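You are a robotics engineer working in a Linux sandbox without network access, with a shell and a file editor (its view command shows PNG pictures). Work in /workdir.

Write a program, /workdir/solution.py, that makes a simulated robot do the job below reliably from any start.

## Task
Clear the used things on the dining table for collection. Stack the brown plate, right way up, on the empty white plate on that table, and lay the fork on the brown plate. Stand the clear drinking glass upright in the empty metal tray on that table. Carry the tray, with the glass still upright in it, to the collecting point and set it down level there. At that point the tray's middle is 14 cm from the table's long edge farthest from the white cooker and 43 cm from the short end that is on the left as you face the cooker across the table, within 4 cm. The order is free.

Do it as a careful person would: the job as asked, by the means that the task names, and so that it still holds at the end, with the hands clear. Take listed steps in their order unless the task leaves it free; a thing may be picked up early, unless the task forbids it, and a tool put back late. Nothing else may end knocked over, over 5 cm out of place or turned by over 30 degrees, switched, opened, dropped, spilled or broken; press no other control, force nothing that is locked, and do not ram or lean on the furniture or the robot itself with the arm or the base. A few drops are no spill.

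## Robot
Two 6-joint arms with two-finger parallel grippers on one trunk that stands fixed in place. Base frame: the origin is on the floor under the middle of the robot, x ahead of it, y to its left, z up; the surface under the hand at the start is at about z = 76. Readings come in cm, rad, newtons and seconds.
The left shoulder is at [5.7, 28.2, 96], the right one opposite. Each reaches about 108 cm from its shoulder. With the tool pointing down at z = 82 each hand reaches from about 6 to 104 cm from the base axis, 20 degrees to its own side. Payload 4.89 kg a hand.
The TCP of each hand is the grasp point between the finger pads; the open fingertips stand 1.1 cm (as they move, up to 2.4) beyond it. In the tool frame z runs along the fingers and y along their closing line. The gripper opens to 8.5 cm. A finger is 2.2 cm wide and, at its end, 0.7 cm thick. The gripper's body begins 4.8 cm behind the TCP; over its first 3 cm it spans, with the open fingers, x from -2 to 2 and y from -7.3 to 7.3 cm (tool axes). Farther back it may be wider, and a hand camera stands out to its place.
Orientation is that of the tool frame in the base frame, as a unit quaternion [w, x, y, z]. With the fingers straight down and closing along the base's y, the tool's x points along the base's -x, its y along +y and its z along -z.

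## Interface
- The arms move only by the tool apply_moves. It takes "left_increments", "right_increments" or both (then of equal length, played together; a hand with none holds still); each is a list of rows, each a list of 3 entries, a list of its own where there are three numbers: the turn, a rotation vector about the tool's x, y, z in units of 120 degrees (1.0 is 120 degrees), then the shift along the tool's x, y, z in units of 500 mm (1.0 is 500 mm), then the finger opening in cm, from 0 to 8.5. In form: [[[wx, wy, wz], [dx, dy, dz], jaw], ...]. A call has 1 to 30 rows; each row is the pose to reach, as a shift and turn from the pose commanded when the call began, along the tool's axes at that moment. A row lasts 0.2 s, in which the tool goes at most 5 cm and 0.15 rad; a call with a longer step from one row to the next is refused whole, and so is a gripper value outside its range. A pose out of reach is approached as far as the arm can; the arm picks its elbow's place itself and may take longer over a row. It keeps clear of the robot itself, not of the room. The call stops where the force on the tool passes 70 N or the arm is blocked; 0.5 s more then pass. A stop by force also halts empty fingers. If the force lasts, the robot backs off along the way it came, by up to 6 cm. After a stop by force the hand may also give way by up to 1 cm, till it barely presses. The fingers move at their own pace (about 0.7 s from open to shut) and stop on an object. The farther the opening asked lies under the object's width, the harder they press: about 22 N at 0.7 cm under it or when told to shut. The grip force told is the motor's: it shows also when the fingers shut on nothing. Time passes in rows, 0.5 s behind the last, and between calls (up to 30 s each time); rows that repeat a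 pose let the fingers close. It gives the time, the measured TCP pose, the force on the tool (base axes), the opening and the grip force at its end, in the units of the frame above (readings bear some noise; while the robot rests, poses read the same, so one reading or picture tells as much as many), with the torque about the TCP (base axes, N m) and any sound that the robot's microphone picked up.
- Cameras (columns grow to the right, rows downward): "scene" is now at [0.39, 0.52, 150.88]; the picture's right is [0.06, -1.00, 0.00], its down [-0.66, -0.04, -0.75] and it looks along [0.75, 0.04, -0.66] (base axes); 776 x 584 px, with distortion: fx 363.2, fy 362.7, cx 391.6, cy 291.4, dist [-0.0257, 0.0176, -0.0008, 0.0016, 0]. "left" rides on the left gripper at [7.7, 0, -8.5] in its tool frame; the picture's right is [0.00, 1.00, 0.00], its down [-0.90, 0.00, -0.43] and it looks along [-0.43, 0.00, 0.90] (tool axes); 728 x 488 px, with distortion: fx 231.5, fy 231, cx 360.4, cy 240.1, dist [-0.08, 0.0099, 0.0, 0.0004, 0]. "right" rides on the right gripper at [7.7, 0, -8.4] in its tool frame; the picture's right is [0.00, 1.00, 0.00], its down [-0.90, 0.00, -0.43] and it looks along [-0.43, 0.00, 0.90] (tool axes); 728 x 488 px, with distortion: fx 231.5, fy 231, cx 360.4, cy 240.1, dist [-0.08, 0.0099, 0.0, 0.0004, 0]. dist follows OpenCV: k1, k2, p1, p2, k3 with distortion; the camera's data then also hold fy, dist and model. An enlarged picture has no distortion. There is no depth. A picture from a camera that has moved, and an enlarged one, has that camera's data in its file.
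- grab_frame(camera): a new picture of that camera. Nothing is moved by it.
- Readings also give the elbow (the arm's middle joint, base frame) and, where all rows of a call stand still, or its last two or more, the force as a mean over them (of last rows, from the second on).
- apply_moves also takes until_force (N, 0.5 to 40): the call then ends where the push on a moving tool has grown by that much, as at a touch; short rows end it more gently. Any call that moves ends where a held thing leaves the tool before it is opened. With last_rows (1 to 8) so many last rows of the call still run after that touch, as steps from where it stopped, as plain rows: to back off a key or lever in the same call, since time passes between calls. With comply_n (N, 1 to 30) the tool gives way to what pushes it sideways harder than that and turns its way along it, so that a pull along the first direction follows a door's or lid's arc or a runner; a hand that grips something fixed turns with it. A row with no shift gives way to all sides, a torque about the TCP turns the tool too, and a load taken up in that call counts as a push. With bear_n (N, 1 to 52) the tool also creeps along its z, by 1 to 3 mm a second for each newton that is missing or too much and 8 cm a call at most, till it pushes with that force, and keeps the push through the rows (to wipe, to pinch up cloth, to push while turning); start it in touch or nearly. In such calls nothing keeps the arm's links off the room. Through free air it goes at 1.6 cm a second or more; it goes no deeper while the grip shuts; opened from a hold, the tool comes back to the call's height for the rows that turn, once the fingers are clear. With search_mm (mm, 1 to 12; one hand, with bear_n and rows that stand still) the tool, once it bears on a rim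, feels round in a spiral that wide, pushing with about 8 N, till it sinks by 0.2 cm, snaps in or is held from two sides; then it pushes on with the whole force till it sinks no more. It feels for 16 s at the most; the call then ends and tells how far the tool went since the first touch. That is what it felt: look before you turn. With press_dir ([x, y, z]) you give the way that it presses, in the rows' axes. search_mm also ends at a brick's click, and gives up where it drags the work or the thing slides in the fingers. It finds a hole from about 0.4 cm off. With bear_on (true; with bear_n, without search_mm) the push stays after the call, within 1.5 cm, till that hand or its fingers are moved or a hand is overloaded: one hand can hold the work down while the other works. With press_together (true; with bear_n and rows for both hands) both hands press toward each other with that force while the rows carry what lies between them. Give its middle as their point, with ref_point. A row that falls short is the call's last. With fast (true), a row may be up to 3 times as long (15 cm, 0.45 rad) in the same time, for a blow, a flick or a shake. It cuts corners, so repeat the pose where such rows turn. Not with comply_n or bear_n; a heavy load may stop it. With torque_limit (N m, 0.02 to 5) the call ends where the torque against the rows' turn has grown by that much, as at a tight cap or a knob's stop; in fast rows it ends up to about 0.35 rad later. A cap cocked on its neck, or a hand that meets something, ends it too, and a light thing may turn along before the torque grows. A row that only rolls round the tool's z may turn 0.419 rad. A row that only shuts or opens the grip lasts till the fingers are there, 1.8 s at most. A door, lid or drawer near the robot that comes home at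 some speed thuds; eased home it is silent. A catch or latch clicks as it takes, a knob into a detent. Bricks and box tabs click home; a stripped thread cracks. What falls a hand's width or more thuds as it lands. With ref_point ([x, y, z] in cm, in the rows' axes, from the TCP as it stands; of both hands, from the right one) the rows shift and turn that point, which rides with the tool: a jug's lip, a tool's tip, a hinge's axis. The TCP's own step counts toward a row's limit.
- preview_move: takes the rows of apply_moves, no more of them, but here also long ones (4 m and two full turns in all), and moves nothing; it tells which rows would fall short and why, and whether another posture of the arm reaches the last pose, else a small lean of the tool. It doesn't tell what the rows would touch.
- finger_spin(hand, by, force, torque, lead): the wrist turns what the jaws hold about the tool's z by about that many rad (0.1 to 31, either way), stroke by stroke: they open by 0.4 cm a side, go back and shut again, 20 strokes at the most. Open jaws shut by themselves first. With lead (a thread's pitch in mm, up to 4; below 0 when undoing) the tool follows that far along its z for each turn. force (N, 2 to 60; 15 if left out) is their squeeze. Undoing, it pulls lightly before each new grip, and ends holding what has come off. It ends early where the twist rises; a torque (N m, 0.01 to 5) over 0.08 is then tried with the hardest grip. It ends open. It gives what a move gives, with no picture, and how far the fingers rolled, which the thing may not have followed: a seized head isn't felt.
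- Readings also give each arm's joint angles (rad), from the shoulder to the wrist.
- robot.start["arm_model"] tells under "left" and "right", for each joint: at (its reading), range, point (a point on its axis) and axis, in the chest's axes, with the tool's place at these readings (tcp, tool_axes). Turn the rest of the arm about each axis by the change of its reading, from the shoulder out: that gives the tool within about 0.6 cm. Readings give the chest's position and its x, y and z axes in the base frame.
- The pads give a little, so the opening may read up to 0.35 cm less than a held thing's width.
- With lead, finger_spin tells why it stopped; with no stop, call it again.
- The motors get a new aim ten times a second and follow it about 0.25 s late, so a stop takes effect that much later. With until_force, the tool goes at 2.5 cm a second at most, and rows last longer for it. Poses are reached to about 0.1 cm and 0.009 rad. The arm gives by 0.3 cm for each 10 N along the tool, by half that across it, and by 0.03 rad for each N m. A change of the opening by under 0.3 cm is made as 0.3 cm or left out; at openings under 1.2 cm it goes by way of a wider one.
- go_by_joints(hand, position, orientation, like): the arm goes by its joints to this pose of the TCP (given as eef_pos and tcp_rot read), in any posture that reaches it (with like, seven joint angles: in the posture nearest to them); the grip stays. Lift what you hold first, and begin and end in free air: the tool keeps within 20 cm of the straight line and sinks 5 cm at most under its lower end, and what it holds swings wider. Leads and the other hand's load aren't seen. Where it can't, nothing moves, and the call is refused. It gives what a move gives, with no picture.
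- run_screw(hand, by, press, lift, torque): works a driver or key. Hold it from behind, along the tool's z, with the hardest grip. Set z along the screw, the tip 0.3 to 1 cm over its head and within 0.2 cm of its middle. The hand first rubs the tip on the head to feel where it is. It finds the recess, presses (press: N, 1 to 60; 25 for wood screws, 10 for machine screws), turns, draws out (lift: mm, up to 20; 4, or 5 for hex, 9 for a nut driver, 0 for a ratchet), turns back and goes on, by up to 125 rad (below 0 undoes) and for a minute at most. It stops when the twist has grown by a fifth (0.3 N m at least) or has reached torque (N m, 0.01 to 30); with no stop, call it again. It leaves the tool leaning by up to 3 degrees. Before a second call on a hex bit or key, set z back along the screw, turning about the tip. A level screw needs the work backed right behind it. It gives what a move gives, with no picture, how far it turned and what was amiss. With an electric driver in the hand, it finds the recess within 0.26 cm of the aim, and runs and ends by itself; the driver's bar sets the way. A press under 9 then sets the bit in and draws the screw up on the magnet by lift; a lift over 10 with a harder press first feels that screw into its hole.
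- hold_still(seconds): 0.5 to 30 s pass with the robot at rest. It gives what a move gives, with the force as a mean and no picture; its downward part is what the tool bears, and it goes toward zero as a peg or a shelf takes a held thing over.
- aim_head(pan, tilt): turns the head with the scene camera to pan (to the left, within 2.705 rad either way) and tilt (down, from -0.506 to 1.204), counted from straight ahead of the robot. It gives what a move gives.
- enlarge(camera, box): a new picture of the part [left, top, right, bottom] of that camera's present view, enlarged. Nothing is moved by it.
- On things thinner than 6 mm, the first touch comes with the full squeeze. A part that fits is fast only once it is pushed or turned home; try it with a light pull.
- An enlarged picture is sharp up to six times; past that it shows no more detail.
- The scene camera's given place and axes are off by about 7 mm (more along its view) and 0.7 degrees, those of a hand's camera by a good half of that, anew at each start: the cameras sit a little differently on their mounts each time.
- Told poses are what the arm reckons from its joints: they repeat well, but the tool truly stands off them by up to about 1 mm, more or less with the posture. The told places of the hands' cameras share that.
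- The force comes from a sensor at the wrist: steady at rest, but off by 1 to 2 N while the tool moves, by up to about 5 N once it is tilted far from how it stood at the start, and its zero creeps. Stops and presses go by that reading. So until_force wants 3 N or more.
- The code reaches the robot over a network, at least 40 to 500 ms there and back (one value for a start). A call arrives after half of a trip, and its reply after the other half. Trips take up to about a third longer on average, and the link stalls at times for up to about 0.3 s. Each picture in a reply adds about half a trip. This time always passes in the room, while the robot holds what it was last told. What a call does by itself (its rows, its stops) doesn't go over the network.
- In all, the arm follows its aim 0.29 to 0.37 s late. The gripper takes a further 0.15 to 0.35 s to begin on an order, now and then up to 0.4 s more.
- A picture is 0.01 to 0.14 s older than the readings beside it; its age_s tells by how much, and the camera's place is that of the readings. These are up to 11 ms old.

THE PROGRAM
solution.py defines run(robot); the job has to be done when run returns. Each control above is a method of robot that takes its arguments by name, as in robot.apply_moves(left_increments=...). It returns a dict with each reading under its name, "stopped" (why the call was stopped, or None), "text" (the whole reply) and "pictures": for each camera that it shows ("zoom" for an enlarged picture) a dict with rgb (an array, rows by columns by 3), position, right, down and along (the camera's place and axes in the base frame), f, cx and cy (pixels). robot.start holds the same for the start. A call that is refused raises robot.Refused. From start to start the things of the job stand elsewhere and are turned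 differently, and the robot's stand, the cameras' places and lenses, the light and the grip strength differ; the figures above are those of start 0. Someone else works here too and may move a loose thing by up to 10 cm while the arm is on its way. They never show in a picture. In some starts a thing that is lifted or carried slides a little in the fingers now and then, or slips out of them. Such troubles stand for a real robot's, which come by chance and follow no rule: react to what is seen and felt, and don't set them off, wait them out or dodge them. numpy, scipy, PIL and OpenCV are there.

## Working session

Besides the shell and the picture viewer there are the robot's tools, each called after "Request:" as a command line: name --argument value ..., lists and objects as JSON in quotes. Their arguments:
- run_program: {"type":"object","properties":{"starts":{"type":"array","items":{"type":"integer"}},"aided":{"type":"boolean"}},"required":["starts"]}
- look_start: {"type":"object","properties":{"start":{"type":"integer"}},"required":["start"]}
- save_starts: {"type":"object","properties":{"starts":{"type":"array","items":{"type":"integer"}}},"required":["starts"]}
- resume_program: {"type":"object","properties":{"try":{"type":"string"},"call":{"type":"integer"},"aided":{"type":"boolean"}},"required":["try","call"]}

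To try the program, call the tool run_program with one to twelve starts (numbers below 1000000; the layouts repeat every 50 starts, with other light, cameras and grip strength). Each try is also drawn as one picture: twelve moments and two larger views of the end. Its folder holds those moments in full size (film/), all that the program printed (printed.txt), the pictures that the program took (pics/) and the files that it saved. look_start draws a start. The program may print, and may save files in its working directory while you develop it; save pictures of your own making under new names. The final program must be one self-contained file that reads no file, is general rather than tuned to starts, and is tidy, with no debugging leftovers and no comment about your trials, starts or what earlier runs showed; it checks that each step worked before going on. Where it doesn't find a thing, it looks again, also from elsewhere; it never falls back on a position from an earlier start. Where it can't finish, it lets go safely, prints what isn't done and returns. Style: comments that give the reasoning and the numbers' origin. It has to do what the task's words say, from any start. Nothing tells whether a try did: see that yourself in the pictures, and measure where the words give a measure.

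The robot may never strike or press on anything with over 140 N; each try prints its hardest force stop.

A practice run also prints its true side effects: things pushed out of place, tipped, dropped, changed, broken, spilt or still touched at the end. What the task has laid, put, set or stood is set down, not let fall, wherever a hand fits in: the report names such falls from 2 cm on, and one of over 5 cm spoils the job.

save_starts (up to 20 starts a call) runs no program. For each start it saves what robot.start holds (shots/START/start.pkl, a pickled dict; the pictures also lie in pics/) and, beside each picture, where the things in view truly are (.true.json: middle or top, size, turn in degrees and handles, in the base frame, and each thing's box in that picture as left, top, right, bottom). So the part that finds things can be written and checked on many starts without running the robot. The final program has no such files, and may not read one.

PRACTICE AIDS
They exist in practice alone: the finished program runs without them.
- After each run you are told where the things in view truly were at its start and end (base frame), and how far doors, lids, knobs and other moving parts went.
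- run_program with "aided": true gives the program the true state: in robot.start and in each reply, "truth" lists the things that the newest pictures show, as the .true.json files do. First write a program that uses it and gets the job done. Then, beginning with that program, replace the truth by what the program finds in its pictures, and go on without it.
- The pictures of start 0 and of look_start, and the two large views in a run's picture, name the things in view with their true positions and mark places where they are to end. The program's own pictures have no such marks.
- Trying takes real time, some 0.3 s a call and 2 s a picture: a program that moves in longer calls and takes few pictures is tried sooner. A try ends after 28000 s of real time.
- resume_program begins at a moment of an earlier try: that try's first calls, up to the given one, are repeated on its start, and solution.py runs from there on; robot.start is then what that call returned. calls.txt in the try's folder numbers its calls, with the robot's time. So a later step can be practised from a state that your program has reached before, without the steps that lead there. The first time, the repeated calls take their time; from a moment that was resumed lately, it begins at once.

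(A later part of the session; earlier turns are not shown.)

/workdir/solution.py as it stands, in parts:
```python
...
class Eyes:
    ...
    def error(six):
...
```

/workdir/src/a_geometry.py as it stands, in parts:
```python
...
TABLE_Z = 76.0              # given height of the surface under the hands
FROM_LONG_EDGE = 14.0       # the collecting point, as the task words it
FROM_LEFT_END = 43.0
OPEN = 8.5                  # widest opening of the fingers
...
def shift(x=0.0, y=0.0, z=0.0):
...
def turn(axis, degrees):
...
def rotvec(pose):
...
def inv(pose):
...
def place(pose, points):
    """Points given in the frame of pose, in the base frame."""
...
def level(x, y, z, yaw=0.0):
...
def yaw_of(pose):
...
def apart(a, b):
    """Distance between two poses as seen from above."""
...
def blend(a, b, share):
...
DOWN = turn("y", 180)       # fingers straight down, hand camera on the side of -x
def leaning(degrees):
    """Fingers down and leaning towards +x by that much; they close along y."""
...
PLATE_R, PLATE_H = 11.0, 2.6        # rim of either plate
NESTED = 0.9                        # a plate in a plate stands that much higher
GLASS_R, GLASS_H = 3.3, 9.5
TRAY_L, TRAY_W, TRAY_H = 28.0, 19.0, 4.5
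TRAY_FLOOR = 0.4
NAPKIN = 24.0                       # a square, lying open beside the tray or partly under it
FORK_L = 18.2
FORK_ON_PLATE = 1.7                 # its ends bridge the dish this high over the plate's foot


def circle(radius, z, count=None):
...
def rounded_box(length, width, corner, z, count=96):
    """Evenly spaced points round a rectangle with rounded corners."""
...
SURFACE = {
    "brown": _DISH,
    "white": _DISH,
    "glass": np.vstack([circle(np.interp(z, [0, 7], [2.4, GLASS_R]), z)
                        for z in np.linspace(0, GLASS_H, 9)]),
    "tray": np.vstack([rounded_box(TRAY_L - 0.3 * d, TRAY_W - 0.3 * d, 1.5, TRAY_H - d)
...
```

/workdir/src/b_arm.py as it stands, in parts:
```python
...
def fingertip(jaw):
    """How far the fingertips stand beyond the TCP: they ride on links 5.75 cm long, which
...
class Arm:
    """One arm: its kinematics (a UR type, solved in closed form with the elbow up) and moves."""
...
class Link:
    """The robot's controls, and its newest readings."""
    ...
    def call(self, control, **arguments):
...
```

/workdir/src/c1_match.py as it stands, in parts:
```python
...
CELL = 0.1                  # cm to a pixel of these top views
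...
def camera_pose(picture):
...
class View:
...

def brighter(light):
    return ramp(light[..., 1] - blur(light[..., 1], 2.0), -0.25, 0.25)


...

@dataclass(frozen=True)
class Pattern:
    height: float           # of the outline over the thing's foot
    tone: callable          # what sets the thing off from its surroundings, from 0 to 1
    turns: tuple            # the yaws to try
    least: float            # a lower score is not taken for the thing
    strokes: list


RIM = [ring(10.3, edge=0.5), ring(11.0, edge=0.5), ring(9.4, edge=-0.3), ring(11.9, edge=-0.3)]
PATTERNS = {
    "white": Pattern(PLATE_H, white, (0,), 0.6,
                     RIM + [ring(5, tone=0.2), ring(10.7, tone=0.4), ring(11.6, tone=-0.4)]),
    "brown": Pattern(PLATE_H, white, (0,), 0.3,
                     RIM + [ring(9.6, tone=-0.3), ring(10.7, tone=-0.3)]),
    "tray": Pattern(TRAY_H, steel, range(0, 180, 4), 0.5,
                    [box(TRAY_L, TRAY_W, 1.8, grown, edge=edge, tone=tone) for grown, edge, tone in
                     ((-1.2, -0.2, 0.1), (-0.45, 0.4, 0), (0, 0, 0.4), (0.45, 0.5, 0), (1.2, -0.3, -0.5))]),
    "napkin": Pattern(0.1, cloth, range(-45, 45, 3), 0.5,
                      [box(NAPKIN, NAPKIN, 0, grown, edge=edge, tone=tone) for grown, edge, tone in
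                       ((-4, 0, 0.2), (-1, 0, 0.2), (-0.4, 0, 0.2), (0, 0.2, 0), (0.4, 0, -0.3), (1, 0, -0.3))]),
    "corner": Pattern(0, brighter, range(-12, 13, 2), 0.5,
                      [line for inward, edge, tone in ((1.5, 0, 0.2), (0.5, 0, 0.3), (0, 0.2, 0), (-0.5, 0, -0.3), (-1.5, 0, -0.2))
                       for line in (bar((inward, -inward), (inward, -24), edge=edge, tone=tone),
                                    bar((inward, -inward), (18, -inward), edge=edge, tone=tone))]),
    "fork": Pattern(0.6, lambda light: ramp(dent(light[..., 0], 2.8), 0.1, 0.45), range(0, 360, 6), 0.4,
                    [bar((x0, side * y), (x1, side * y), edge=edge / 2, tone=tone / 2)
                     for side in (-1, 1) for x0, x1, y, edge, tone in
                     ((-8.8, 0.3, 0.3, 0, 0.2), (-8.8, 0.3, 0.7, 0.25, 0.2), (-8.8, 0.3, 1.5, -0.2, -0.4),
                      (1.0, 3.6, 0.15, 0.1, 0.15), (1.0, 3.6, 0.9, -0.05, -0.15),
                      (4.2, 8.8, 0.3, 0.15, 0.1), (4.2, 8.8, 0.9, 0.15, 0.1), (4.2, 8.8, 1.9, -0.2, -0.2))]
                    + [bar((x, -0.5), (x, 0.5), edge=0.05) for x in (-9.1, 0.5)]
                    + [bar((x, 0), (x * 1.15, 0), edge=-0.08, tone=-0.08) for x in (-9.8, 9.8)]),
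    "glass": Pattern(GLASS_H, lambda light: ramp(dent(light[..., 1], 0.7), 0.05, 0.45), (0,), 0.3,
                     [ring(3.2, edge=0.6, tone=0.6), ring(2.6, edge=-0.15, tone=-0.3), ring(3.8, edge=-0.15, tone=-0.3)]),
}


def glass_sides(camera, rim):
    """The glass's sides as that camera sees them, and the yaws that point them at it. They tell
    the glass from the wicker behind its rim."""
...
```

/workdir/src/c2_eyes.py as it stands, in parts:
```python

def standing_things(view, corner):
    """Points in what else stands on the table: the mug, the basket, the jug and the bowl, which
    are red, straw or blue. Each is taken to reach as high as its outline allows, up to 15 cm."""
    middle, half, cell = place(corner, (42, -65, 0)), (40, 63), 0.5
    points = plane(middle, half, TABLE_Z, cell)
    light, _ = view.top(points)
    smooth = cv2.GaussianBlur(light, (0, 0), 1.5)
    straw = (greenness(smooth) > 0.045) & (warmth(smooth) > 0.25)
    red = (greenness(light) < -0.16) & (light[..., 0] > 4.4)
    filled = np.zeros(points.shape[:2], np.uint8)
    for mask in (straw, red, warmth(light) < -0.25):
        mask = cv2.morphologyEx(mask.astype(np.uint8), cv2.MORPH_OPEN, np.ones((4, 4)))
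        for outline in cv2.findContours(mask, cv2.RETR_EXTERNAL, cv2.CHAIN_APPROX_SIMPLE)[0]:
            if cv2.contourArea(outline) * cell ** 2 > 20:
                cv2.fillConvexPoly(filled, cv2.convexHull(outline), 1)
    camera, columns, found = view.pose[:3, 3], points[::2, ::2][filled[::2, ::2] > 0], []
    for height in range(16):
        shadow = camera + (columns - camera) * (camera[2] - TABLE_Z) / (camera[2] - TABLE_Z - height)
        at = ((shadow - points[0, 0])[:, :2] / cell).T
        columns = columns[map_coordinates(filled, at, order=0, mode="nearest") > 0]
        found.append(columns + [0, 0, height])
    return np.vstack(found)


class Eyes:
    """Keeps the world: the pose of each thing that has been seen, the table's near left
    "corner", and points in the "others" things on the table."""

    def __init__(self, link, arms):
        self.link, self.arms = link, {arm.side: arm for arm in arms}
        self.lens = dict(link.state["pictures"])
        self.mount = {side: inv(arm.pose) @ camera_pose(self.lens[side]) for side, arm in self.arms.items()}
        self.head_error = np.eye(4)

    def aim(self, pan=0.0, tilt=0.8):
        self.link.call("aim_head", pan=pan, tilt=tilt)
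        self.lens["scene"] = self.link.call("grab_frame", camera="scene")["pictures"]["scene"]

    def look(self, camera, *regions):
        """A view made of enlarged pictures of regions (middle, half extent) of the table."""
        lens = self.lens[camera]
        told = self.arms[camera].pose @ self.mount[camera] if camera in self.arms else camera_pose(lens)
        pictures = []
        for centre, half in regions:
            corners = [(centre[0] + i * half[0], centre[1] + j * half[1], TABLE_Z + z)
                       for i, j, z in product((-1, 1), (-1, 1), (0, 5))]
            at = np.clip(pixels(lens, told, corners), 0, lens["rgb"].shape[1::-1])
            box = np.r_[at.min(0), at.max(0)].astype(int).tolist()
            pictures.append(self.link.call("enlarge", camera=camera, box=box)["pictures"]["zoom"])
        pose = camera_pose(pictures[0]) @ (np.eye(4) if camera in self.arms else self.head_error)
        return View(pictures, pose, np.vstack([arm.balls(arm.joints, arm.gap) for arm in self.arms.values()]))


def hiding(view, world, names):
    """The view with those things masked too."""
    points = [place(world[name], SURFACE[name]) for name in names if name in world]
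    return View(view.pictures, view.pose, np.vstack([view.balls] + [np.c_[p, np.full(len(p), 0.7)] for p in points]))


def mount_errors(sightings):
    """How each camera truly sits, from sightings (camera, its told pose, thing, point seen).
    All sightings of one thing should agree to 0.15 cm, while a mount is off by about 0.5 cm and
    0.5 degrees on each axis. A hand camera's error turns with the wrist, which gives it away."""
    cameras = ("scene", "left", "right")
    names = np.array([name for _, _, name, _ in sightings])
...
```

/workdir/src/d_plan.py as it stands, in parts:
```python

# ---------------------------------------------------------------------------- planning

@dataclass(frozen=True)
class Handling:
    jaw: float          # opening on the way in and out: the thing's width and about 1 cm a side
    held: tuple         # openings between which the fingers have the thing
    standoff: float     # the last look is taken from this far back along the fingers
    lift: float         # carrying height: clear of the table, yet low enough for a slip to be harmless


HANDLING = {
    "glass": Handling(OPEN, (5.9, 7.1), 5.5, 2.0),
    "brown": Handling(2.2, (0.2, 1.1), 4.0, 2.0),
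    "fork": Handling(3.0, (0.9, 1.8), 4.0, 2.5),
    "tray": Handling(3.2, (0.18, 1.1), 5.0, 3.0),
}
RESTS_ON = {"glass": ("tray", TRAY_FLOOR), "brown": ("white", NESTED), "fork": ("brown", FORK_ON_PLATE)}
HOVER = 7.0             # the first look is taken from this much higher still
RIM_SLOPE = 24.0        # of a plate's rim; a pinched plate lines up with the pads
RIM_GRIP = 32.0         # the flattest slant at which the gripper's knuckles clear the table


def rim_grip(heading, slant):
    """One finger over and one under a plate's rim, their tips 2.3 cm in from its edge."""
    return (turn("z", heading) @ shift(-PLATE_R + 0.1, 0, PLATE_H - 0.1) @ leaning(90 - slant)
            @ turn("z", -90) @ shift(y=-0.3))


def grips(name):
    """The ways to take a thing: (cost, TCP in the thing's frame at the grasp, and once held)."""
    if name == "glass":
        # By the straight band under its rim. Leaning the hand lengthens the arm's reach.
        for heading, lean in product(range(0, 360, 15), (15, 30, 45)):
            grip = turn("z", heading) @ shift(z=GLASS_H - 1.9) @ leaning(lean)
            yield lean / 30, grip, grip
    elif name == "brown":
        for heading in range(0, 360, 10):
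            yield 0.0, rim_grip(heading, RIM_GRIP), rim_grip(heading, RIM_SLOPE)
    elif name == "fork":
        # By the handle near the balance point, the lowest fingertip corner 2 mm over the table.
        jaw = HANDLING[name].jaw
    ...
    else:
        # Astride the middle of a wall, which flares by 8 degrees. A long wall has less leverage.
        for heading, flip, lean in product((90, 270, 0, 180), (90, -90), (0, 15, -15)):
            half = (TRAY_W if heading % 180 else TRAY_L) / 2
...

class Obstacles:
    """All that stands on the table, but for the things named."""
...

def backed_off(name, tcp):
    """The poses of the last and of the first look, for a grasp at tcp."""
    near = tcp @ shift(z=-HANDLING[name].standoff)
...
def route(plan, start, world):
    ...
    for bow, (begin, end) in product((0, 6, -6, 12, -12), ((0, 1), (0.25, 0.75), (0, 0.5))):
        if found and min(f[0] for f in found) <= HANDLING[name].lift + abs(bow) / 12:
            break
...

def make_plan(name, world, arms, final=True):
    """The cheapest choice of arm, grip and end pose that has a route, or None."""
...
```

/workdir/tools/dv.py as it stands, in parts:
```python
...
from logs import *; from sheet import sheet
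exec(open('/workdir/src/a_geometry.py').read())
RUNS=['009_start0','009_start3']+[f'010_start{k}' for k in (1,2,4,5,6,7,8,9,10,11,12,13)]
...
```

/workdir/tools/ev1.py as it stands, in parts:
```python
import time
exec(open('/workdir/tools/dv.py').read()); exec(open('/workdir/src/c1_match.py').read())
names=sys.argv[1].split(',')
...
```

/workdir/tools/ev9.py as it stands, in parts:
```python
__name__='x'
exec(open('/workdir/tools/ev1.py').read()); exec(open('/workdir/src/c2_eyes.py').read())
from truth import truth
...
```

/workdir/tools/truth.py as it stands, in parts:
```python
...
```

View /workdir/view/a.png

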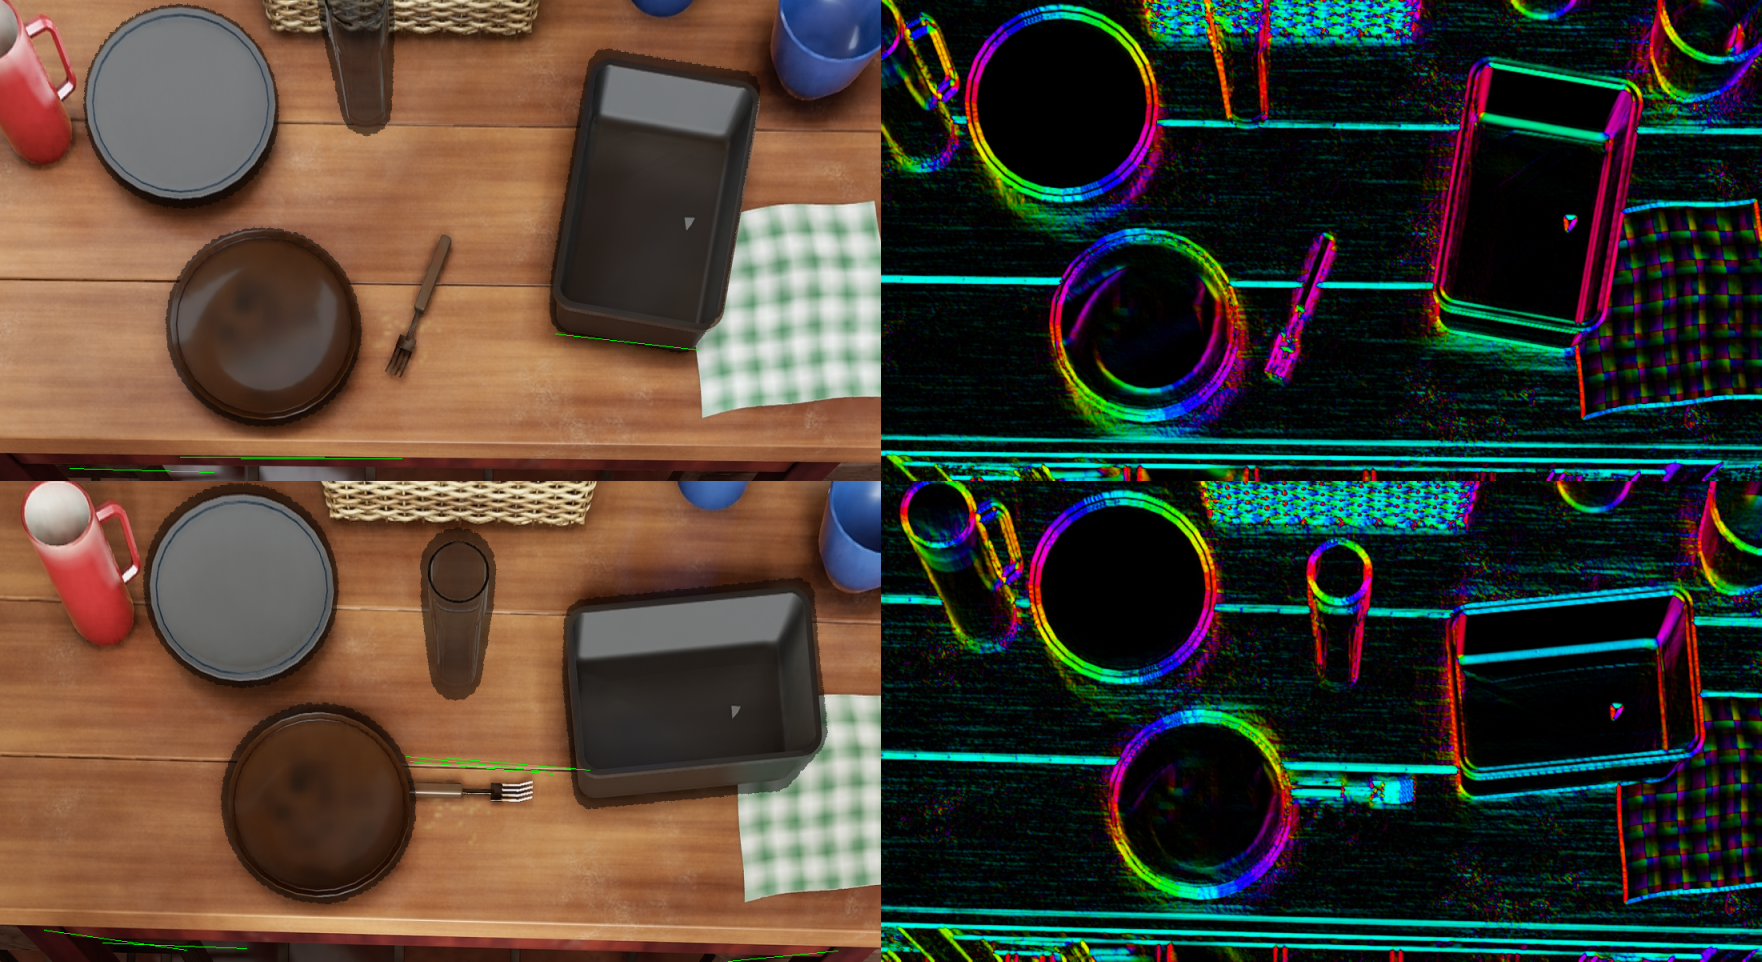

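```bash
cd /workdir && python3 - <<'E'
s=open('src/c1_match.py').read()
a=s.index('@dataclass(frozen=True)\nclass Pattern')
s=s[:a]+'''@dataclass(frozen=True)
class Pattern:
    height: float           # of the outline over the thing's foot
    tone: callable          # what sets the thing off from its surroundings, from 0 to 1
    turns: range            # the yaws to try; they span the thing's symmetry
    least: float            # about 0.6 of a clear view's score: less is not taken for the thing
    strokes: list


# Strokes of positive weight lie on the thing's lines; those of negative weight lie beside them,
# so that clutter, which has edges everywhere, scores nothing.
ROUND = range(1)
RIM = [ring(10.3, edge=0.5), ring(11.0, edge=0.5), ring(9.4, edge=-0.3), ring(11.9, edge=-0.3)]
PATTERNS = {
    "white": Pattern(PLATE_H, white, ROUND, 0.7,
                     RIM + [ring(5, tone=0.2), ring(10.7, tone=0.4), ring(11.6, tone=-0.4)]),
    "brown": Pattern(PLATE_H, white, ROUND, 0.36,
                     RIM + [ring(9.6, tone=-0.3), ring(10.7, tone=-0.3)]),
    # The tray's flange is 0.9 cm wide, centred on its nominal outline.
    "tray": Pattern(TRAY_H, steel, range(0, 180, 4), 0.62,
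                    [box(TRAY_L, TRAY_W, 1.8, grown, edge=edge, tone=tone) for grown, edge, tone in
                     ((-1.2, -0.2, 0.1), (-0.45, 0.4, 0), (0, 0, 0.4), (0.45, 0.5, 0), (1.2, -0.3, -0.5))]),
    "napkin": Pattern(0.1, cloth, range(-45, 45, 3), 0.35,
                      [box(NAPKIN, NAPKIN, 0, grown, edge=edge, tone=tone) for grown, edge, tone in
                       ((-4, 0, 0.2), (-1, 0, 0.2), (-0.4, 0, 0.2), (0, 0.2, 0), (0.4, 0, -0.3), (1, 0, -0.3))]),
    # The handle is 1.4 cm wide and ends at x = 0.5, the neck at 4; the head is 2.2 cm wide.
    "fork": Pattern(0.6, dark_bar, range(0, 360, 6), 0.55,
                    [bar((x0, side * y), (x1, side * y), edge=edge / 2, tone=tone / 2)
                     for side in (-1, 1) for x0, x1, y, edge, tone in
                     ((-8.8, 0.3, 0.3, 0, 0.2), (-8.8, 0.3, 0.7, 0.25, 0.2), (-8.8, 0.3, 1.5, -0.2, -0.4),
                      (1.0, 3.6, 0.15, 0.1, 0.15), (1.0, 3.6, 0.9, -0.05, -0.15),
                      (4.2, 8.8, 0.3, 0.15, 0.1), (4.2, 8.8, 0.9, 0.15, 0.1), (4.2, 8.8, 1.9, -0.2, -0.2))]
                    + [bar((x, -0.5), (x, 0.5), edge=0.05) for x in (-9.1, 0.5)]
                    + [bar((x, 0), (x * 1.15, 0), edge=-0.08, tone=-0.08) for x in (-9.8, 9.8)]),
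    # The rim is a thin dark ring. It is round at this height only if the glass stands upright.
    "glass": Pattern(GLASS_H, dark_line, ROUND, 0.62,
                     [ring(3.2, edge=0.6, tone=0.6), ring(2.6, edge=-0.15, tone=-0.3),
                      ring(3.8, edge=-0.15, tone=-0.3)]),
    # The table's top is brighter than the floor and the chairs. One edge alone scores 0.7.
    "corner": Pattern(0, brighter, range(-14, 15, 2), 0.9,
                      [bar((inward, -inward), end, edge=edge, tone=tone) for inward, edge, tone in
                       ((1.5, 0, 0.2), (0.5, 0, 0.3), (0, 0.2, 0), (-0.5, 0, -0.3), (-1.5, 0, -0.2))
                       for end in ((inward, -24), (18, -inward))]),
}


def glass_sides(camera, rim):
    """The glass's sides as that camera sees them, and the yaws that point them at it. They tell
    the glass from the wicker behind its rim. From nearly above there are none."""
    x, y, height = rim - camera
    shrink = height / (height + GLASS_H - 1)
    end = np.hypot(x, y) * (shrink - 1)
    if end > -6:
        return [], ROUND
    sides = [bar((-2.5, side * 3.1), (end, side * 2.5 * shrink), edge=0.2) for side in (-1, 1)]
    return sides, np.degrees(np.arctan2(y, x)) + np.arange(-32, 33, 8)


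def find(name, view, frame, half, expected=None):
    """Search for a thing that stands in a box: frame is the box's middle, at the height of the
    thing's foot, and half its half extent. Gives (score, pose). A find where the thing was
    expected counts a fifth more."""
    pattern = PATTERNS[name]
    strokes, yaws = pattern.strokes, pattern.turns
    if name == "glass":
        sides, yaws = glass_sides(view.pose[:3, 3], place(frame, (0, 0, pattern.height)))
        strokes = strokes + sides
    strokes = np.vstack(strokes)
    reach = np.linalg.norm(strokes[:, :2], axis=1).max()
    points = plane(frame[:2, 3], np.abs(frame[:2, :2]) @ half + reach, frame[2, 3] + pattern.height)
    light, free = view.top(points)
    fields = np.dstack([edges(light), pattern.tone(light), np.ones_like(free)]) * free[..., None]
    fields = np.ascontiguousarray(fields.transpose(2, 0, 1), np.float32)

    def laid(yaw):
        """The pattern's points when turned, and their weights on the four fields."""
        across, edge, tone = 2 * (strokes[:, 2] + np.radians(yaw)), strokes[:, 3], strokes[:, 4]
        size = np.abs(edge) + np.abs(tone)
        return (strokes[:, :2] @ turn("z", yaw)[:2, :2].T,
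                (edge * np.cos(across), edge * np.sin(across), tone, size / size.sum()))

    def score(sums):
        """Up to a quarter of a thing may be hidden at no loss."""
        return sum(sums[:3]) / np.maximum(sums[3], 0.75)

    def refine(x, y, yaw):
        def misfit(step):
            offsets, weights = laid(yaw + 8 * step[2])      # 8 degrees move a rim by about 1 cm
            at = ((offsets + (x, y) + step[:2] - points[0, 0, :2]) / CELL).T
            return -score([map_coordinates(f, at, order=1) @ w for f, w in zip(fields, weights)])

        fit = minimize(misfit, np.zeros(3), method="Nelder-Mead",
                       options=dict(initial_simplex=0.2 * np.eye(4, 3, -1), xatol=0.01, fatol=1e-3))
        pose = level(x + fit.x[0], y + fit.x[1], frame[2, 3], yaw + 8 * fit.x[2])
        pose = alike(name, pose, frame if expected is None else expected)
        return -fit.fun * (1.2 if expected is not None and moved(name, pose, expected) < 3 else 1), pose

    cell = CELL * COARSE
    coarse = [cv2.blur(field, (COARSE, COARSE))[::COARSE, ::COARSE] for field in fields]
    middles = points[::COARSE, ::COARSE]
    bins = cell * (np.arange(-round(reach / cell) - 1, round(reach / cell) + 1) + 0.5)
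    scores = []
    for yaw in yaws:
        offsets, weights = laid(yaw)
        scores.append(score([cv2.filter2D(field, -1, np.histogram2d(*offsets.T, bins, weights=w)[0])
                             for field, w in zip(coarse, weights)]))
    scores = np.where((np.abs(place(inv(frame), middles)[..., :2]) <= half).all(-1), scores, -9)
    peaks = np.argwhere(scores == maximum_filter(scores, 7))
    peaks = peaks[np.argsort(-scores[tuple(peaks.T)])[:6]]
    return max((refine(*middles[i, j, :2], yaws[k]) for k, i, j in peaks), key=lambda fit: fit[0])


def alike(name, pose, other):
    """Of the poses in which a symmetric thing looks the same, the one turned most like other."""
    period = {"fork": 360, "corner": 360, "tray": 180, "napkin": 90}.get(name, 0.01)
    return pose @ turn("z", period * round(yaw_of(inv(pose) @ other) / period))


def moved(name, pose, other):
    """How far the ends of a thing lie apart in two poses, seen from above."""
    ends = [(-9, 0, 0), (9, 0, 0)]
    return np.linalg.norm((place(alike(name, pose, other), ends) - place(other, ends))[:, :2], axis=1).max()
'''
s=s.replace('''def brighter(light):''','''def dark_bar(light):
    return ramp(dent(light[..., 0], 2.8), 0.1, 0.45)


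def dark_line(light):
    return ramp(dent(light[..., 1], 0.7), 0.05, 0.45)


def brighter(light):''')
open('src/c1_match.py','w').write(s)

s=open('src/c2_eyes.py').read()
me=s[s.index('def mount_errors'):]
open('src/c2_eyes.py','w').write('''

def standing_things(view, corner):
    """Points in what else stands on the table: the basket, the mug, the jug and the bowl, which
    are straw, red or blue. Each is given half again the height that its outline shows, since
    its pale top may not count to that, and 15 cm at most."""
    cell = 0.5
    points = plane(place(corner, (42, -65, 0)), (40, 63), TABLE_Z, cell)
    light, _ = view.top(points)
    smooth = cv2.GaussianBlur(light, (0, 0), 1.5)
    straw = (greenness(smooth) > np.median(greenness(smooth)) + 0.055) & (warmth(smooth) > 0.25)
    red = (greenness(light) < -0.15) & (light[..., 0] > 4.4)
    filled = np.zeros(points.shape[:2], np.uint8)
    for mask in (straw, red, warmth(light) < -0.25):
        mask = cv2.morphologyEx(mask.astype(np.uint8), cv2.MORPH_OPEN, np.ones((5, 5)))
        for outline in cv2.findContours(mask, cv2.RETR_EXTERNAL, cv2.CHAIN_APPROX_SIMPLE)[0]:
            if cv2.boundingRect(outline)[3] * cell > 8:     # what stands is drawn out; a stain is not
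                cv2.fillConvexPoly(filled, cv2.convexHull(outline), 1)
    camera, columns, found = view.pose[:3, 3], points[::2, ::2][filled[::2, ::2] > 0], []
    above = camera[2] - TABLE_Z
    for height in range(16):
        behind = camera + (columns - camera) * above / (above - height / 1.5)
        at = ((behind - points[0, 0])[:, :2] / cell).T
        columns = columns[map_coordinates(filled, at, order=0, mode="nearest") > 0]
        found.append(columns + [0, 0, height])
    return np.vstack(found)


def hiding(view, world, names):
    """The view with those things masked too."""
    points = [place(world[name], SURFACE[name]) for name in names if name in world]
    return View(view.pictures, view.pose, np.vstack([view.balls] + [np.c_[p, np.full(len(p), 0.6)] for p in points]))


def locate(name, view, world, frame, half):
    """The pose of a thing that shows in that box or on what it belongs on; else None."""
    covers = {"white": ["brown"], "napkin": ["tray"], "fork": ["tray", "glass", "brown", "white"]}
    score, pose = find(name, hiding(view, world, covers.get(name, ())), frame, half, world.get(name))
    if name in RESTS_ON and RESTS_ON[name].below in world:
        # Seen aslant, a raised thing also fits on the table a little farther off: a tie goes to this.
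        rest = RESTS_ON[name]
        raised = find(name, view, world[rest.below] @ shift(z=rest.rise), rest.half, world.get(name))
        if raised[0] * 1.1 > score:
            score, pose = raised
    return pose if score > PATTERNS[name].least else None


'''+me+'''

class Eyes:
    """The cameras. They fill in the world: a dict with the pose of each thing that has been
    found, that of the table's near left "corner", and points in the "others" on the table."""

    # All that the arms can reach, in three boxes; the head camera enlarges each about 3 times.
    TILES = [(shift(73, y, TABLE_Z), (30, 23)) for y in (44, 0, -44)]
    REACH = (shift(72, 0, TABLE_Z), (27, 58))

    def __init__(self, link, arms):
        self.link, self.arms = link, {arm.side: arm for arm in arms}
        self.lens = dict(link.state["pictures"])
        self.mount = {side: inv(arm.pose) @ camera_pose(self.lens[side]) for side, arm in self.arms.items()}
        self.error = {camera: np.eye(4) for camera in self.lens}

    def view(self, camera, pictures):
        balls = np.vstack([arm.balls(arm.joints, arm.gap) for arm in self.arms.values()])
        return View(pictures, camera_pose(pictures[0]) @ self.error[camera], balls)

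    def frame(self, camera):
        self.lens[camera] = self.link.call("grab_frame", camera=camera)["pictures"][camera]
        return self.view(camera, [self.lens[camera]])

    def zoom(self, camera, *boxes, height=5):
        """A view made of enlarged pictures of boxes (frame, half extent) of that height."""
        lens = self.lens[camera]
        told = self.arms[camera].pose @ self.mount[camera] if camera in self.arms else camera_pose(lens)
        size = np.array(lens["rgb"].shape[1::-1])
        pictures = []
        for frame, (x, y) in boxes:
            at = pixels(lens, told, place(frame, list(product((-x, x), (-y, y), (0, height)))))
            edges_px = np.r_[np.clip(at.min(0), 0, size - 60), np.clip(at.max(0), 60, size)]
            reply = self.link.call("enlarge", camera=camera, box=edges_px.astype(int).tolist())
            pictures.append(reply["pictures"]["zoom"])
        return self.view(camera, pictures)

    def calibrate(self, hand_views):
        """Uncorrected, the cameras misplace things by up to 3 cm (head) and 1 cm (hands), which is
        more than a grip allows. The things themselves serve as marks to correct them by."""
        self.frame("scene")
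        head, world, sightings = self.zoom("scene", *self.TILES), {}, []
        for name in ("brown", "white", "tray", "glass", "fork"):
            pattern = PATTERNS[name]
            covered = hiding(head, world, list(world) if name in ("white", "fork") else ())
            world[name] = find(name, covered, *self.REACH)[1]
            sightings.append(("scene", head.pose, name, place(world[name], (0, 0, pattern.height))))
            for camera, view in hand_views:
                if apart(world[name], view.pose) < 36:      # seen within 45 degrees of the vertical
                    score, pose = find(name, view, world[name], (4, 4))
                    if score > pattern.least:
                        sightings.append((camera, view.pose, name, place(pose, (0, 0, pattern.height))))
        self.error = mount_errors(sightings)

    def corner(self, camera):
        """The robot stands at the long edge that is farthest from the cooker and faces it, so the
        collecting point is measured from the near left corner. A hand camera sees that from
        above; the head would take the table's front face for a part of its top."""
        below = shift(*self.arms[camera].pose[:2, 3], TABLE_Z) @ shift(-8, 16)
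        score, pose = find("corner", self.zoom(camera, (below @ shift(8, -4), (20, 22))), below, (16, 20))
        return pose if score > PATTERNS["corner"].least else None

    def survey(self, world):
        """Bring the world up to date from the head camera; what it doesn't show is dropped."""
        world["others"] = standing_things(self.frame("scene"), world["corner"])
        view = self.zoom("scene", *self.TILES)
        stacked = "brown" in world and "white" in world and apart(world["brown"], world["white"]) < 5
        for name in ("brown", "white", "tray", "glass", "napkin", "fork"):
            pose = locate(name, view, world, *tabletop(world))
            if pose is not None:
                world[name] = pose
            elif name == "white" and stacked and "brown" in world:
                # Hidden under the brown plate, and if that has been moved, moved along with it.
                if apart(world["brown"], world["white"]) > 5:
                    world["white"] = shift(*world["brown"][:2, 3], TABLE_Z)
                    world["brown"] = locate("brown", view, world, world["white"], (1, 1))
            else:
                world.pop(name, None)

    def close(self, arm, name, world):
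        """Look at one thing with the hand near it. Gives its pose, or None. The box is 11 cm wide
        to each side, for the thing may have been moved by 10. The glass and the fork show best
        to the hand camera; the plates and the tray it sees at a glancing angle or only in part."""
        frame = shift(*world[name][:2, 3], TABLE_Z)
        size = {"glass": 8, "tray": 26}.get(name, 21)
        for camera in (arm.side, "scene")[::1 if name in ("glass", "fork") else -1]:
            view = self.zoom(camera, (frame, (size, size)), height=PATTERNS[name].height + 1)
            pose = locate(name, view, world, frame, (11, 11))
            if pose is not None:
                return pose
        return None

    def held_plate(self, expected):
        """Where the head camera sees the brown plate in the hand, or None."""
        frame = shift(*expected[:3, 3])
        score, pose = find("brown", self.zoom("scene", (frame, (16, 16))), frame, (4, 4), expected)
        return pose if score > PATTERNS["brown"].least else None


def tabletop(world):
    """The box of the table's top that the arms can reach."""
    return world["corner"] @ shift(29, -65), (27, 60)
''')

s=open('src/a_geometry.py').read()
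s=s.replace('''NESTED = 0.9                        # a plate in a plate stands that much higher
''','').replace('''FORK_ON_PLATE = 1.7                 # its ends bridge the dish this high over the plate's foot
''','''

@dataclass(frozen=True)
class Rest:
    below: str          # what a thing is to end on
    rise: float         # how much higher than that its foot is then
    half: tuple         # half extent of the box round that one's middle in which it lies on it


RESTS_ON = {
    "glass": Rest("tray", TRAY_FLOOR, (TRAY_L / 2 - 2.5, TRAY_W / 2 - 2.5)),
    "brown": Rest("white", 0.9, (5, 5)),        # nested, rim over rim
    "fork": Rest("brown", 1.7, (7, 7)),         # its ends bridge the dish
}
''')
open('src/a_geometry.py','w').write(s)
E
python3 - <<'E'
s=open('/workdir/src/d_plan.py').read()
head='''

# ---------------------------------------------------------------------------- planning

@dataclass(frozen=True)
class Handling:
    jaw: float          # opening on the way in and out: the thing's width and about 1 cm a side
    held: tuple         # openings between which the fingers have the thing
    standoff: float     # the last look is taken from this far back along the fingers
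    lift: float         # carrying height: clear of the table, yet low enough for a slip to be harmless


HANDLING = {
    "glass": Handling(OPEN, (5.9, 7.1), 5.5, 2.0),
    "brown": Handling(2.2, (0.2, 1.1), 4.0, 2.0),
    "fork": Handling(3.0, (0.9, 1.8), 4.0, 2.5),
    "tray": Handling(3.2, (0.18, 1.1), 5.0, 3.0),
    "pin": Handling(0.0, (), 1.0, 0.0),         # shut fingers hold the napkin down; open ones would buckle
    "napkin": Handling(4.0, (), 1.0, 0.0),      # two fingertips apart can slide it and turn it
}
HOVER = 7.0             # the hand comes and goes this much above the place of the last look
RIM_SLOPE = 24.0        # of a plate's rim; a pinched plate lines up with the pads
RIM_GRIP = 32.0         # the flattest slant at which the gripper's knuckles clear the table


@dataclass
class Plan:
    name: str
    arm: Arm
    grip: np.ndarray        # TCP in the thing's frame as the fingers shut, and as they open
    hold: np.ndarray        # TCP in the thing's frame while it is carried
    goal: np.ndarray        # the thing's pose at the end
    lift: float             # how high over the table it is carried
    pin: tuple = None       # (the other arm, its TCP) if that holds the napkin down meanwhile

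    @property
    def below(self):
        """What the thing is set down on; None for the table."""
        return RESTS_ON[self.name].below if self.goal[2, 3] > TABLE_Z + 0.1 else None

    @property
    def release(self):
        """Where the TCP lets go. Over the white plate it stays higher, for the lower finger lies
        between the two rims: it is 0.7 cm thick, slanted, and should not drag the white plate."""
        return shift(z=1.3 if self.below == "white" else 0) @ self.goal @ self.grip


def rim_grip(heading, slant):
    """One finger over and one under a plate's rim, their tips 2.3 cm in from its edge."""
    return (turn("z", heading) @ shift(-PLATE_R + 0.1, 0, PLATE_H - 0.1) @ leaning(90 - slant)
            @ turn("z", -90) @ shift(y=-0.3))


def wall_grips(heading, along=0.0):
    """Astride the tray's wall that lies that way from its middle; the wall flares by 8 degrees.
    Leaning the hand along the wall lengthens the arm's reach."""
    half = (TRAY_W if heading % 180 else TRAY_L) / 2
    for flip, lean in product((90, -90), (0, 15, -15, 30, -30, 42, -42)):
        yield abs(lean) / 10, (turn("z", heading) @ shift(half - 0.3, along, TRAY_H - 0.8) @ leaning(-8)
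                               @ turn("z", flip) @ turn("y", lean))


'''
g=s[s.index('def grips(name):'):s.index('    else:\n        # Astride')]
g+='''    else:
        # The middle of a long wall has the least leverage.
        for heading in (90, 270, 0, 180):
            for cost, grip in wall_grips(heading):
                yield cost + (0 if heading % 180 else 4), grip, grip


def collecting_point(world):
    return world["corner"] @ shift(FROM_LONG_EDGE, -FROM_LEFT_END)


def goals(name, world):
    """The poses in which a thing is where the task wants it, as (cost, pose)."""
    if name == "tray":
        # Lengthwise along the edge it is wholly on the table and clear of the plates.
        return [(0.0, collecting_point(world) @ turn("z", yaw)) for yaw in (90, -90)]
    rest = RESTS_ON[name]
    middle = shift(*place(world[rest.below], (0, 0, rest.rise)))
    return [(0.0, middle @ turn("z", yaw)) for yaw in range(0, 360, 15)]


def stopovers(name, world):
    """Free places on the table within both arms' reach, for a thing that is in the way or that no
    one arm can bring to its goal. Near ones on the left are farthest from the tray's way."""
    taken = Obstacles(world, without=load_of(name, world))
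    places = [((x - y) / 5, world["corner"] @ level(x, y, 0, yaw))
              for x, y, yaw in product((14, 22, 30), range(-76, -50, 8), range(0, 360, 30))]
    return [(cost, pose) for cost, pose in places
            if apart(pose, world[name]) > 5 and taken.distance(place(pose, SURFACE[name])) > 4.5]


def rests(name, world):
    """Whether a thing lies on what it belongs on, well in the middle or not."""
    rest = RESTS_ON[name]
    return (name in world and rest.below in world
            and (np.abs((inv(world[rest.below]) @ world[name])[:2, 3]) < rest.half).all())


def load_of(name, world):
    """The thing and what rides on it."""
    return [name] + [k for k, rest in RESTS_ON.items() if rest.below == name and rests(k, world)]


'''
o=s[s.index('class Obstacles:'):s.index('@dataclass\nclass Plan')]
r=s[s.index('def backed_off'):s.index('def make_plan')]
r=r.replace('"""The poses of the last and of the first look, for a grasp at tcp."""','"""The pose of the last look and the one above it, for a grasp at tcp."""').replace('HANDLING[name].lift','plan.lift')
tail='''def make_plan(name, world, arms, ends, failed=(), lift=None):
    """The cheapest choice of arm, grip and one of the ends (cost, pose) that has a route, or None.
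    A grasp like one of the failed TCP poses is the last choice."""
    thing, load = world[name], load_of(name, world)
    lift = lift or HANDLING[name].lift
    obstacles, at_goal = Obstacles(world, without=[name]), Obstacles(world, without=load)
    if name == "tray":
        ends = [(cost, pose) for cost, pose in ends if at_goal.distance(place(pose, SURFACE[name])) > 0.5]
    elif name != "glass" and ends and ends[0][1][2, 3] > TABLE_Z + 0.1:
        at_goal = Obstacles(world, without=["fork", "brown", "white"])      # fingers come close to these
    picks = [(cost + strain(arm, name, thing @ grip, obstacles)
              + 6 * sum(np.abs(thing @ grip - tcp).max() < 1.5 for tcp in failed), arm, grip, hold)
             for arm in arms for cost, grip, hold in grips(name)]
    options = []
    for pick_cost, arm, grip, hold in sorted((p for p in picks if np.isfinite(p[0])), key=lambda p: p[0]):
        if len(options) >= 30 and pick_cost > min(o[0] for o in options):
            break
        plans = [Plan(name, arm, grip, hold, goal, lift) for _, goal in ends]
        costs = [pick_cost + cost + 0.4 * np.linalg.norm(rotvec(inv(thing) @ goal))
                 + strain(arm, name, plan.release, at_goal) for (cost, goal), plan in zip(ends, plans)]
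        options += [(costs[k], plans[k]) for k in np.argsort(costs)[:2] if np.isfinite(costs[k])]
    routed = []
    for cost, plan in sorted(options, key=lambda o: o[0])[:40]:
        way = route(plan, thing, world)
        if way:
            routed.append((cost + way[0], plan))
        if len(routed) >= 4:
            break
    return cheapest(routed)[1]


def cheapest(options):
    """Of (cost, choice) pairs; the choice is None if none has a finite cost."""
    return min([(np.inf, None), *options], key=lambda option: option[0])


# ---------------------------------------------------------------------------- the napkin
# A corner of the napkin that is turned up under the tray hooks into it, and the tray would tow
# the napkin along. So the empty tray is first shifted till the corner is just inside its rim.
# Then one hand holds the napkin down behind the corner while the other pulls the tray off it.

def caught_corner(world):
    """A corner of the napkin under the tray, as a pose whose x runs out along the diagonal; or
    None. One that points at the table's edge is left alone, since a pull has no room there."""
    if "napkin" in world and "tray" in world:
        for yaw in (45, -45, 135, -135):
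            corner = world["napkin"] @ turn("z", yaw) @ shift(NAPKIN / np.sqrt(2))
            x, y = np.abs((inv(world["tray"]) @ corner)[:2, 3])
            if x < TRAY_L / 2 + 0.5 and y < TRAY_W / 2 + 0.5 and corner[0, 0] > 0:
                return corner
    return None


def press_options(arms, name, spot, obstacles):
    """The ways to stand the fingertips on a spot, closing along its x: (cost, (arm, TCP))."""
    for arm, flip in product(arms, (90, -90)):
        tcp = spot @ shift(z=fingertip(HANDLING[name].jaw)) @ turn("z", flip) @ DOWN
        yield strain(arm, name, shift(z=0.3) @ tcp, obstacles), (arm, tcp)


def make_pull(world, arms, corner):
    """(cost, plan) for pulling the tray off the corner from where it stands. The pull has to run
    within 30 degrees of the napkin's diagonal, or the cloth swings round under the finger."""
    tray, options = world["tray"], []
    for heading in (0, 90, 180, 270):
        half, across = (TRAY_W / 2, TRAY_L / 2) if heading % 180 else (TRAY_L / 2, TRAY_W / 2)
        way = tray @ turn("z", heading)
        local = inv(way) @ corner
        depth, along, askew = half + local[0, 3], local[1, 3], abs(yaw_of(local))
        if depth > 3.5 or abs(along) > across - 5.5 or askew > 30:
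            continue
        # The cloth gives by up to 4 cm before the corner comes out; 7 cm leave it in the open.
        goal = way @ shift(depth + 7) @ turn("z", -heading)
        around, with_tray = Obstacles(world, without=["tray"]), Obstacles(world)
        room = min(around.distance(place(pose, SURFACE["tray"])) for pose in (blend(tray, goal, 0.5), goal))
        # The finger stands as near the tray as the gripper's knuckles allow.
        pin_cost, pin = cheapest(press_options(arms, "pin", way @ shift(-half - 4.8, along), with_tray))
        if room < 1.2 or pin is None:
            continue
        arm = next(arm for arm in arms if arm is not pin[0])
        for cost, grip in wall_grips(heading, along):
            cost += strain(arm, "tray", tray @ grip, around)
            if np.isfinite(cost):
                cost += strain(arm, "tray", goal @ grip, around) + pin_cost + 3 / room + askew / 8 + abs(along) / 6
                options.append((cost, Plan("tray", arm, grip, grip, goal, 0.3, pin)))
    return cheapest(options)


def seats(world, arms, corner):
    """Poses of the tray from which it can be pulled off, with the corner 1.2 cm inside its rim:
    (cost, pose). They keep a margin to make_pull's limits, as the corner may shift on the way."""
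    found = []
    for askew, (yaw, half, shifts) in product(range(-21, 22, 7), ((90, TRAY_W / 2, (0, 3, -3, 6, -6)),
                                                                  (0, TRAY_L / 2, (0, 2, -2)))):
        for along in shifts:
            pose = corner @ turn("z", askew) @ level(half - 1.2, along, 0, yaw)
            cost = make_pull({**world, "tray": pose}, arms, corner)[0]
            if np.isfinite(cost):
                found.append((cost, pose))
    best = sorted(found, key=lambda f: f[0])[:10]
    return [(cost, pose @ turn("z", flip)) for cost, pose in best for flip in (0, 180)]
'''
open('/workdir/src/d_plan.py','w').write(head+g+o+r+tail)
E
cat > tools/tp.py <<'E'
import pickle,sys,time
sys.path.insert(0,'/workdir/tools')
from truth import truth
exec(''.join(open(f'/workdir/src/{n}.py').read() for n in('a_geometry','b_arm','d_plan')))
class R: pass
def others(o):
    P=[]
    for z in np.arange(0,9.3,1): P.append(circle(3.9,76+z)+[84.9,44.1,0])
    for z in np.arange(0,15.1,1): P.append(rounded_box(22,35,2,76+z)+[108,0,0])
    for z in np.arange(0,15.1,1): P.append(circle(5.5,76+z)+[106,-32,0])
    for z in np.arange(0,8.1,1): P.append(circle(4.5+z/3,76+z)+[94,-50,0])
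    return np.vstack(P)+[o[0],o[1],0]
def world_of(s):
    T=truth(s); o=np.array(T['dinner place']['top'][:2])-[65,30]
    w={k:level(*T[n]['centre'][:2],76,T[n]['yaw']) for k,n in dict(brown='brown',white='white',fork='fork',glass='glass',tray='baking tin').items() if n in T}
    w['others']=others(o); w['corner']=level(48+o[0],65+o[1],76); w['napkin']=level(64.9+o[0],-48.0+o[1],76,6.5)
    return w
def choose(w,arms,todo,moved_glass):
    c=caught_corner(w) if 'tray' in todo else None
    ready=[n for n in todo if {'fork':'brown','tray':'glass'}.get(n) not in todo]
    if c is not None:
        p=make_pull(w,arms,c)[1]
        if p: return 'PULL',p
        p=make_plan('tray',w,arms,seats(w,arms,c),lift=1.2)
        if p: return 'SEAT',p
        for n in ready:
            if n in('brown','fork'):
                p=make_plan(n,w,arms,goals(n,w))
                if p: return n,p
        p=not moved_glass and make_plan('glass',w,arms,stopovers('glass',w))
        if p: return 'ASIDE',p
        return 'STUCK',None
    for n in ready:
        p=make_plan(n,w,arms,goals(n,w))
        if p: return n,p
    for n in ready:
        p=make_plan(n,w,arms,stopovers(n,w))
        if p: return 'STOP'+n,p
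    return 'NONE',None
if __name__=='__main__':
  for s in range(int(sys.argv[1]),50,int(sys.argv[2])):
    r=R(); r.start=pickle.load(open(f'/workdir/shots/{s}/start.pkl','rb')); L=Link(r); arms=[Arm(L,'left'),Arm(L,'right')]
    w=world_of(s); out=f'{s}: '; t0=time.time(); todo=['glass','brown','fork','tray']; mg=False
    for k in range(9):
        if not todo: break
        tag,p=choose(w,arms,todo,mg)
        if p is None: out+=tag+'!!!!'; break
        z=(w[p.name]@p.grip)[:3,2]; out+=f"{tag[:1] if tag.islower() else tag}{p.arm.side[0].upper()}{np.degrees(np.arccos(-z[2])):.0f}"
        if tag=='SEAT': out+=f"(d{apart(p.goal,w['tray']):.0f} r{yaw_of(inv(w['tray'])@p.goal):.0f} y{yaw_of(p.goal)%180:.0f})"
        if not p.pin:
            h=max((t@inv(p.hold))[2,3] for t in route(p,w[p.name],w)[1])-76
            if h>dict(glass=6.1,brown=5,fork=6,tray=3.5)[p.name]: out+=f'h{h:.0f}'
        out+=' '
        if p.name=='tray' and rests('glass',w): w['glass']=p.goal@inv(w['tray'])@w['glass']
        w[p.name]=p.goal; mg|=tag=='ASIDE'
        if tag in todo: todo.remove(tag)
    print(out,f'{time.time()-t0:.0f}s',flush=True)
E
(python3 tools/tp.py 0 2 > /tmp/a.txt 2>&1 & python3 tools/tp.py 1 2 > /tmp/b.txt 2>&1; wait); cat /tmp/a.txt /tmp/b.txt
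```

```text
0: gR15 bL58 fL0 tL8  4s
2: bL58 fL12 ASIDER15 SEATR8(d11 r-8 y162) PULLL31 gR15 tR8  14s
4: SEATR8(d7 r-29 y142) PULLL43 gR45 bL58 fL0 tR8  6s
6: gR15 bL58 fL0 tL8  4s
8: bL58 fL0 ASIDER15 SEATR8(d9 r70 y72) PULLL17 gL15 tL8  15s
10: gR15 bL58 fL0 tR8  5s
12: gR15 bL58 fL0 tL8  4s
14: gR15 bL58 fL0 tL8  4s
16: bL58 fL0 ASIDEL15 SEATR8(d12 r-42 y156) PULLL17 gL15 tL8  15s
18: gR15 bL58 fL14 tR8  4s
20: gR30 bL58 fL12 tL8  4s
22: SEATR8(d4 r63 y162) PULLL43 gR15 bL58 fL24 tL8  5s
24: bL58 fL0 ASIDER15 SEATR8(d13 r70 y72) PULLL17 gL15 tL8  13s
26: bL58 fL0 SEATR8(d10 r-20 y148) PULLL31 gR15 tR8  7s
28: bL58 fL0 ASIDER15 SEATR8(d6 r66 y72) PULLL31 gR15 tL8  12s
30: SEATR8(d13 r-32 y142) PULLL31 gR15 bL58 fL0 tR8  6s
32: gR15 bL58 fL0 tL8  4s
34: bL58 fL0 ASIDEL15 SEATR8(d17 r79 y72) PULLL31 gR15 tL8  18s
36: gR15 bL58 fL0 tL8  4s
38: gR15 bL58 fL0 tL8  4s
40: SEATR8(d5 r54 y162) PULLL31 gR30 bL58 fL24 tR8  5s
42: bL58 fL12h11 SEATR8(d17 r-33 y142) PULLL31 gR15 tR8  8s
44: gR15 bL58 fL0 tR8  4s
46: gR15 bL58 fL0 tR8  5s
48: gR15 bL58 fL0 tR8  4s
1: bL58 fL0 ASIDEL15 SEATR8(d15 r68 y72) PULLL31 gR15 tL8  16s
3: gR15 bL58 fL0 tL8  5s
5: bL58 fL0 ASIDEL15 SEATR8(d16 r67 y72) PULLL17 gR15 tL8  18s
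7: gR15 bL58 fL0 tR8  5s
9: gR15 bL58 fL0 tR8  4s
11: SEATR8(d9 r-9 y162) PULLL17 gL15 bL58 fL0 tR8  5s
13: bL58 fL12 SEATR8(d3 r71 y162) PULLL43 gR30 tR8  8s
15: gR15 bL58 fL0 tR8  4s
17: SEATR8(d8 r-50 y148) PULLL31 gR15 bL58 fL0 tR8  6s
19: gR15 bL58 fL0 tL8  5s
21: bL58 fL12 ASIDEL15 SEATR8(d7 r68 y72) PULLL17 gL15 tL8  16s
23: SEATR8(d4 r58 y156) PULLL31 gR15 bL58 fL0 tR8  5s
25: SEATR8(d6 r-26 y162) PULLL31 gR30 bL58 fL24 tR8  5s
27: bL58 fL0h11 ASIDEL15 PULLL17 gL15 tL8  13s
29: gR15 bL58 fL12 tR8  5s
31: gR15 bL58 fL0 tL8  4s
33: SEATR8(d5 r56 y162) PULLL43 gR15 bL58 fL12 tR8  5s
35: SEATR8(d3 r65 y162) PULLL31 gR15 bL58 fL0 tR8  6s
37: gR15 bL58 fL0 tR8  5s
39: SEATR8(d7 r56 y142) PULLL31 gR15 bL58 fL0 tR8  7s
41: gR15 bL58 fL0 tR8  4s
43: bL58 fL12 ASIDER15 SEATR8(d15 r54 y72) PULLL31 gR15 tL8  13s
45: bL58 fL0 ASIDER15 PULLL31 gR15 tR8  12s
47: bL58 fL0 ASIDEL15 SEATR8(d10 r-7 y156) PULLL17 gL15 tL8  14s
49: bL58 fL0 ASIDER15 SEATR8(d8 r68 y72) PULLL17 gR15 tL8  13s
```

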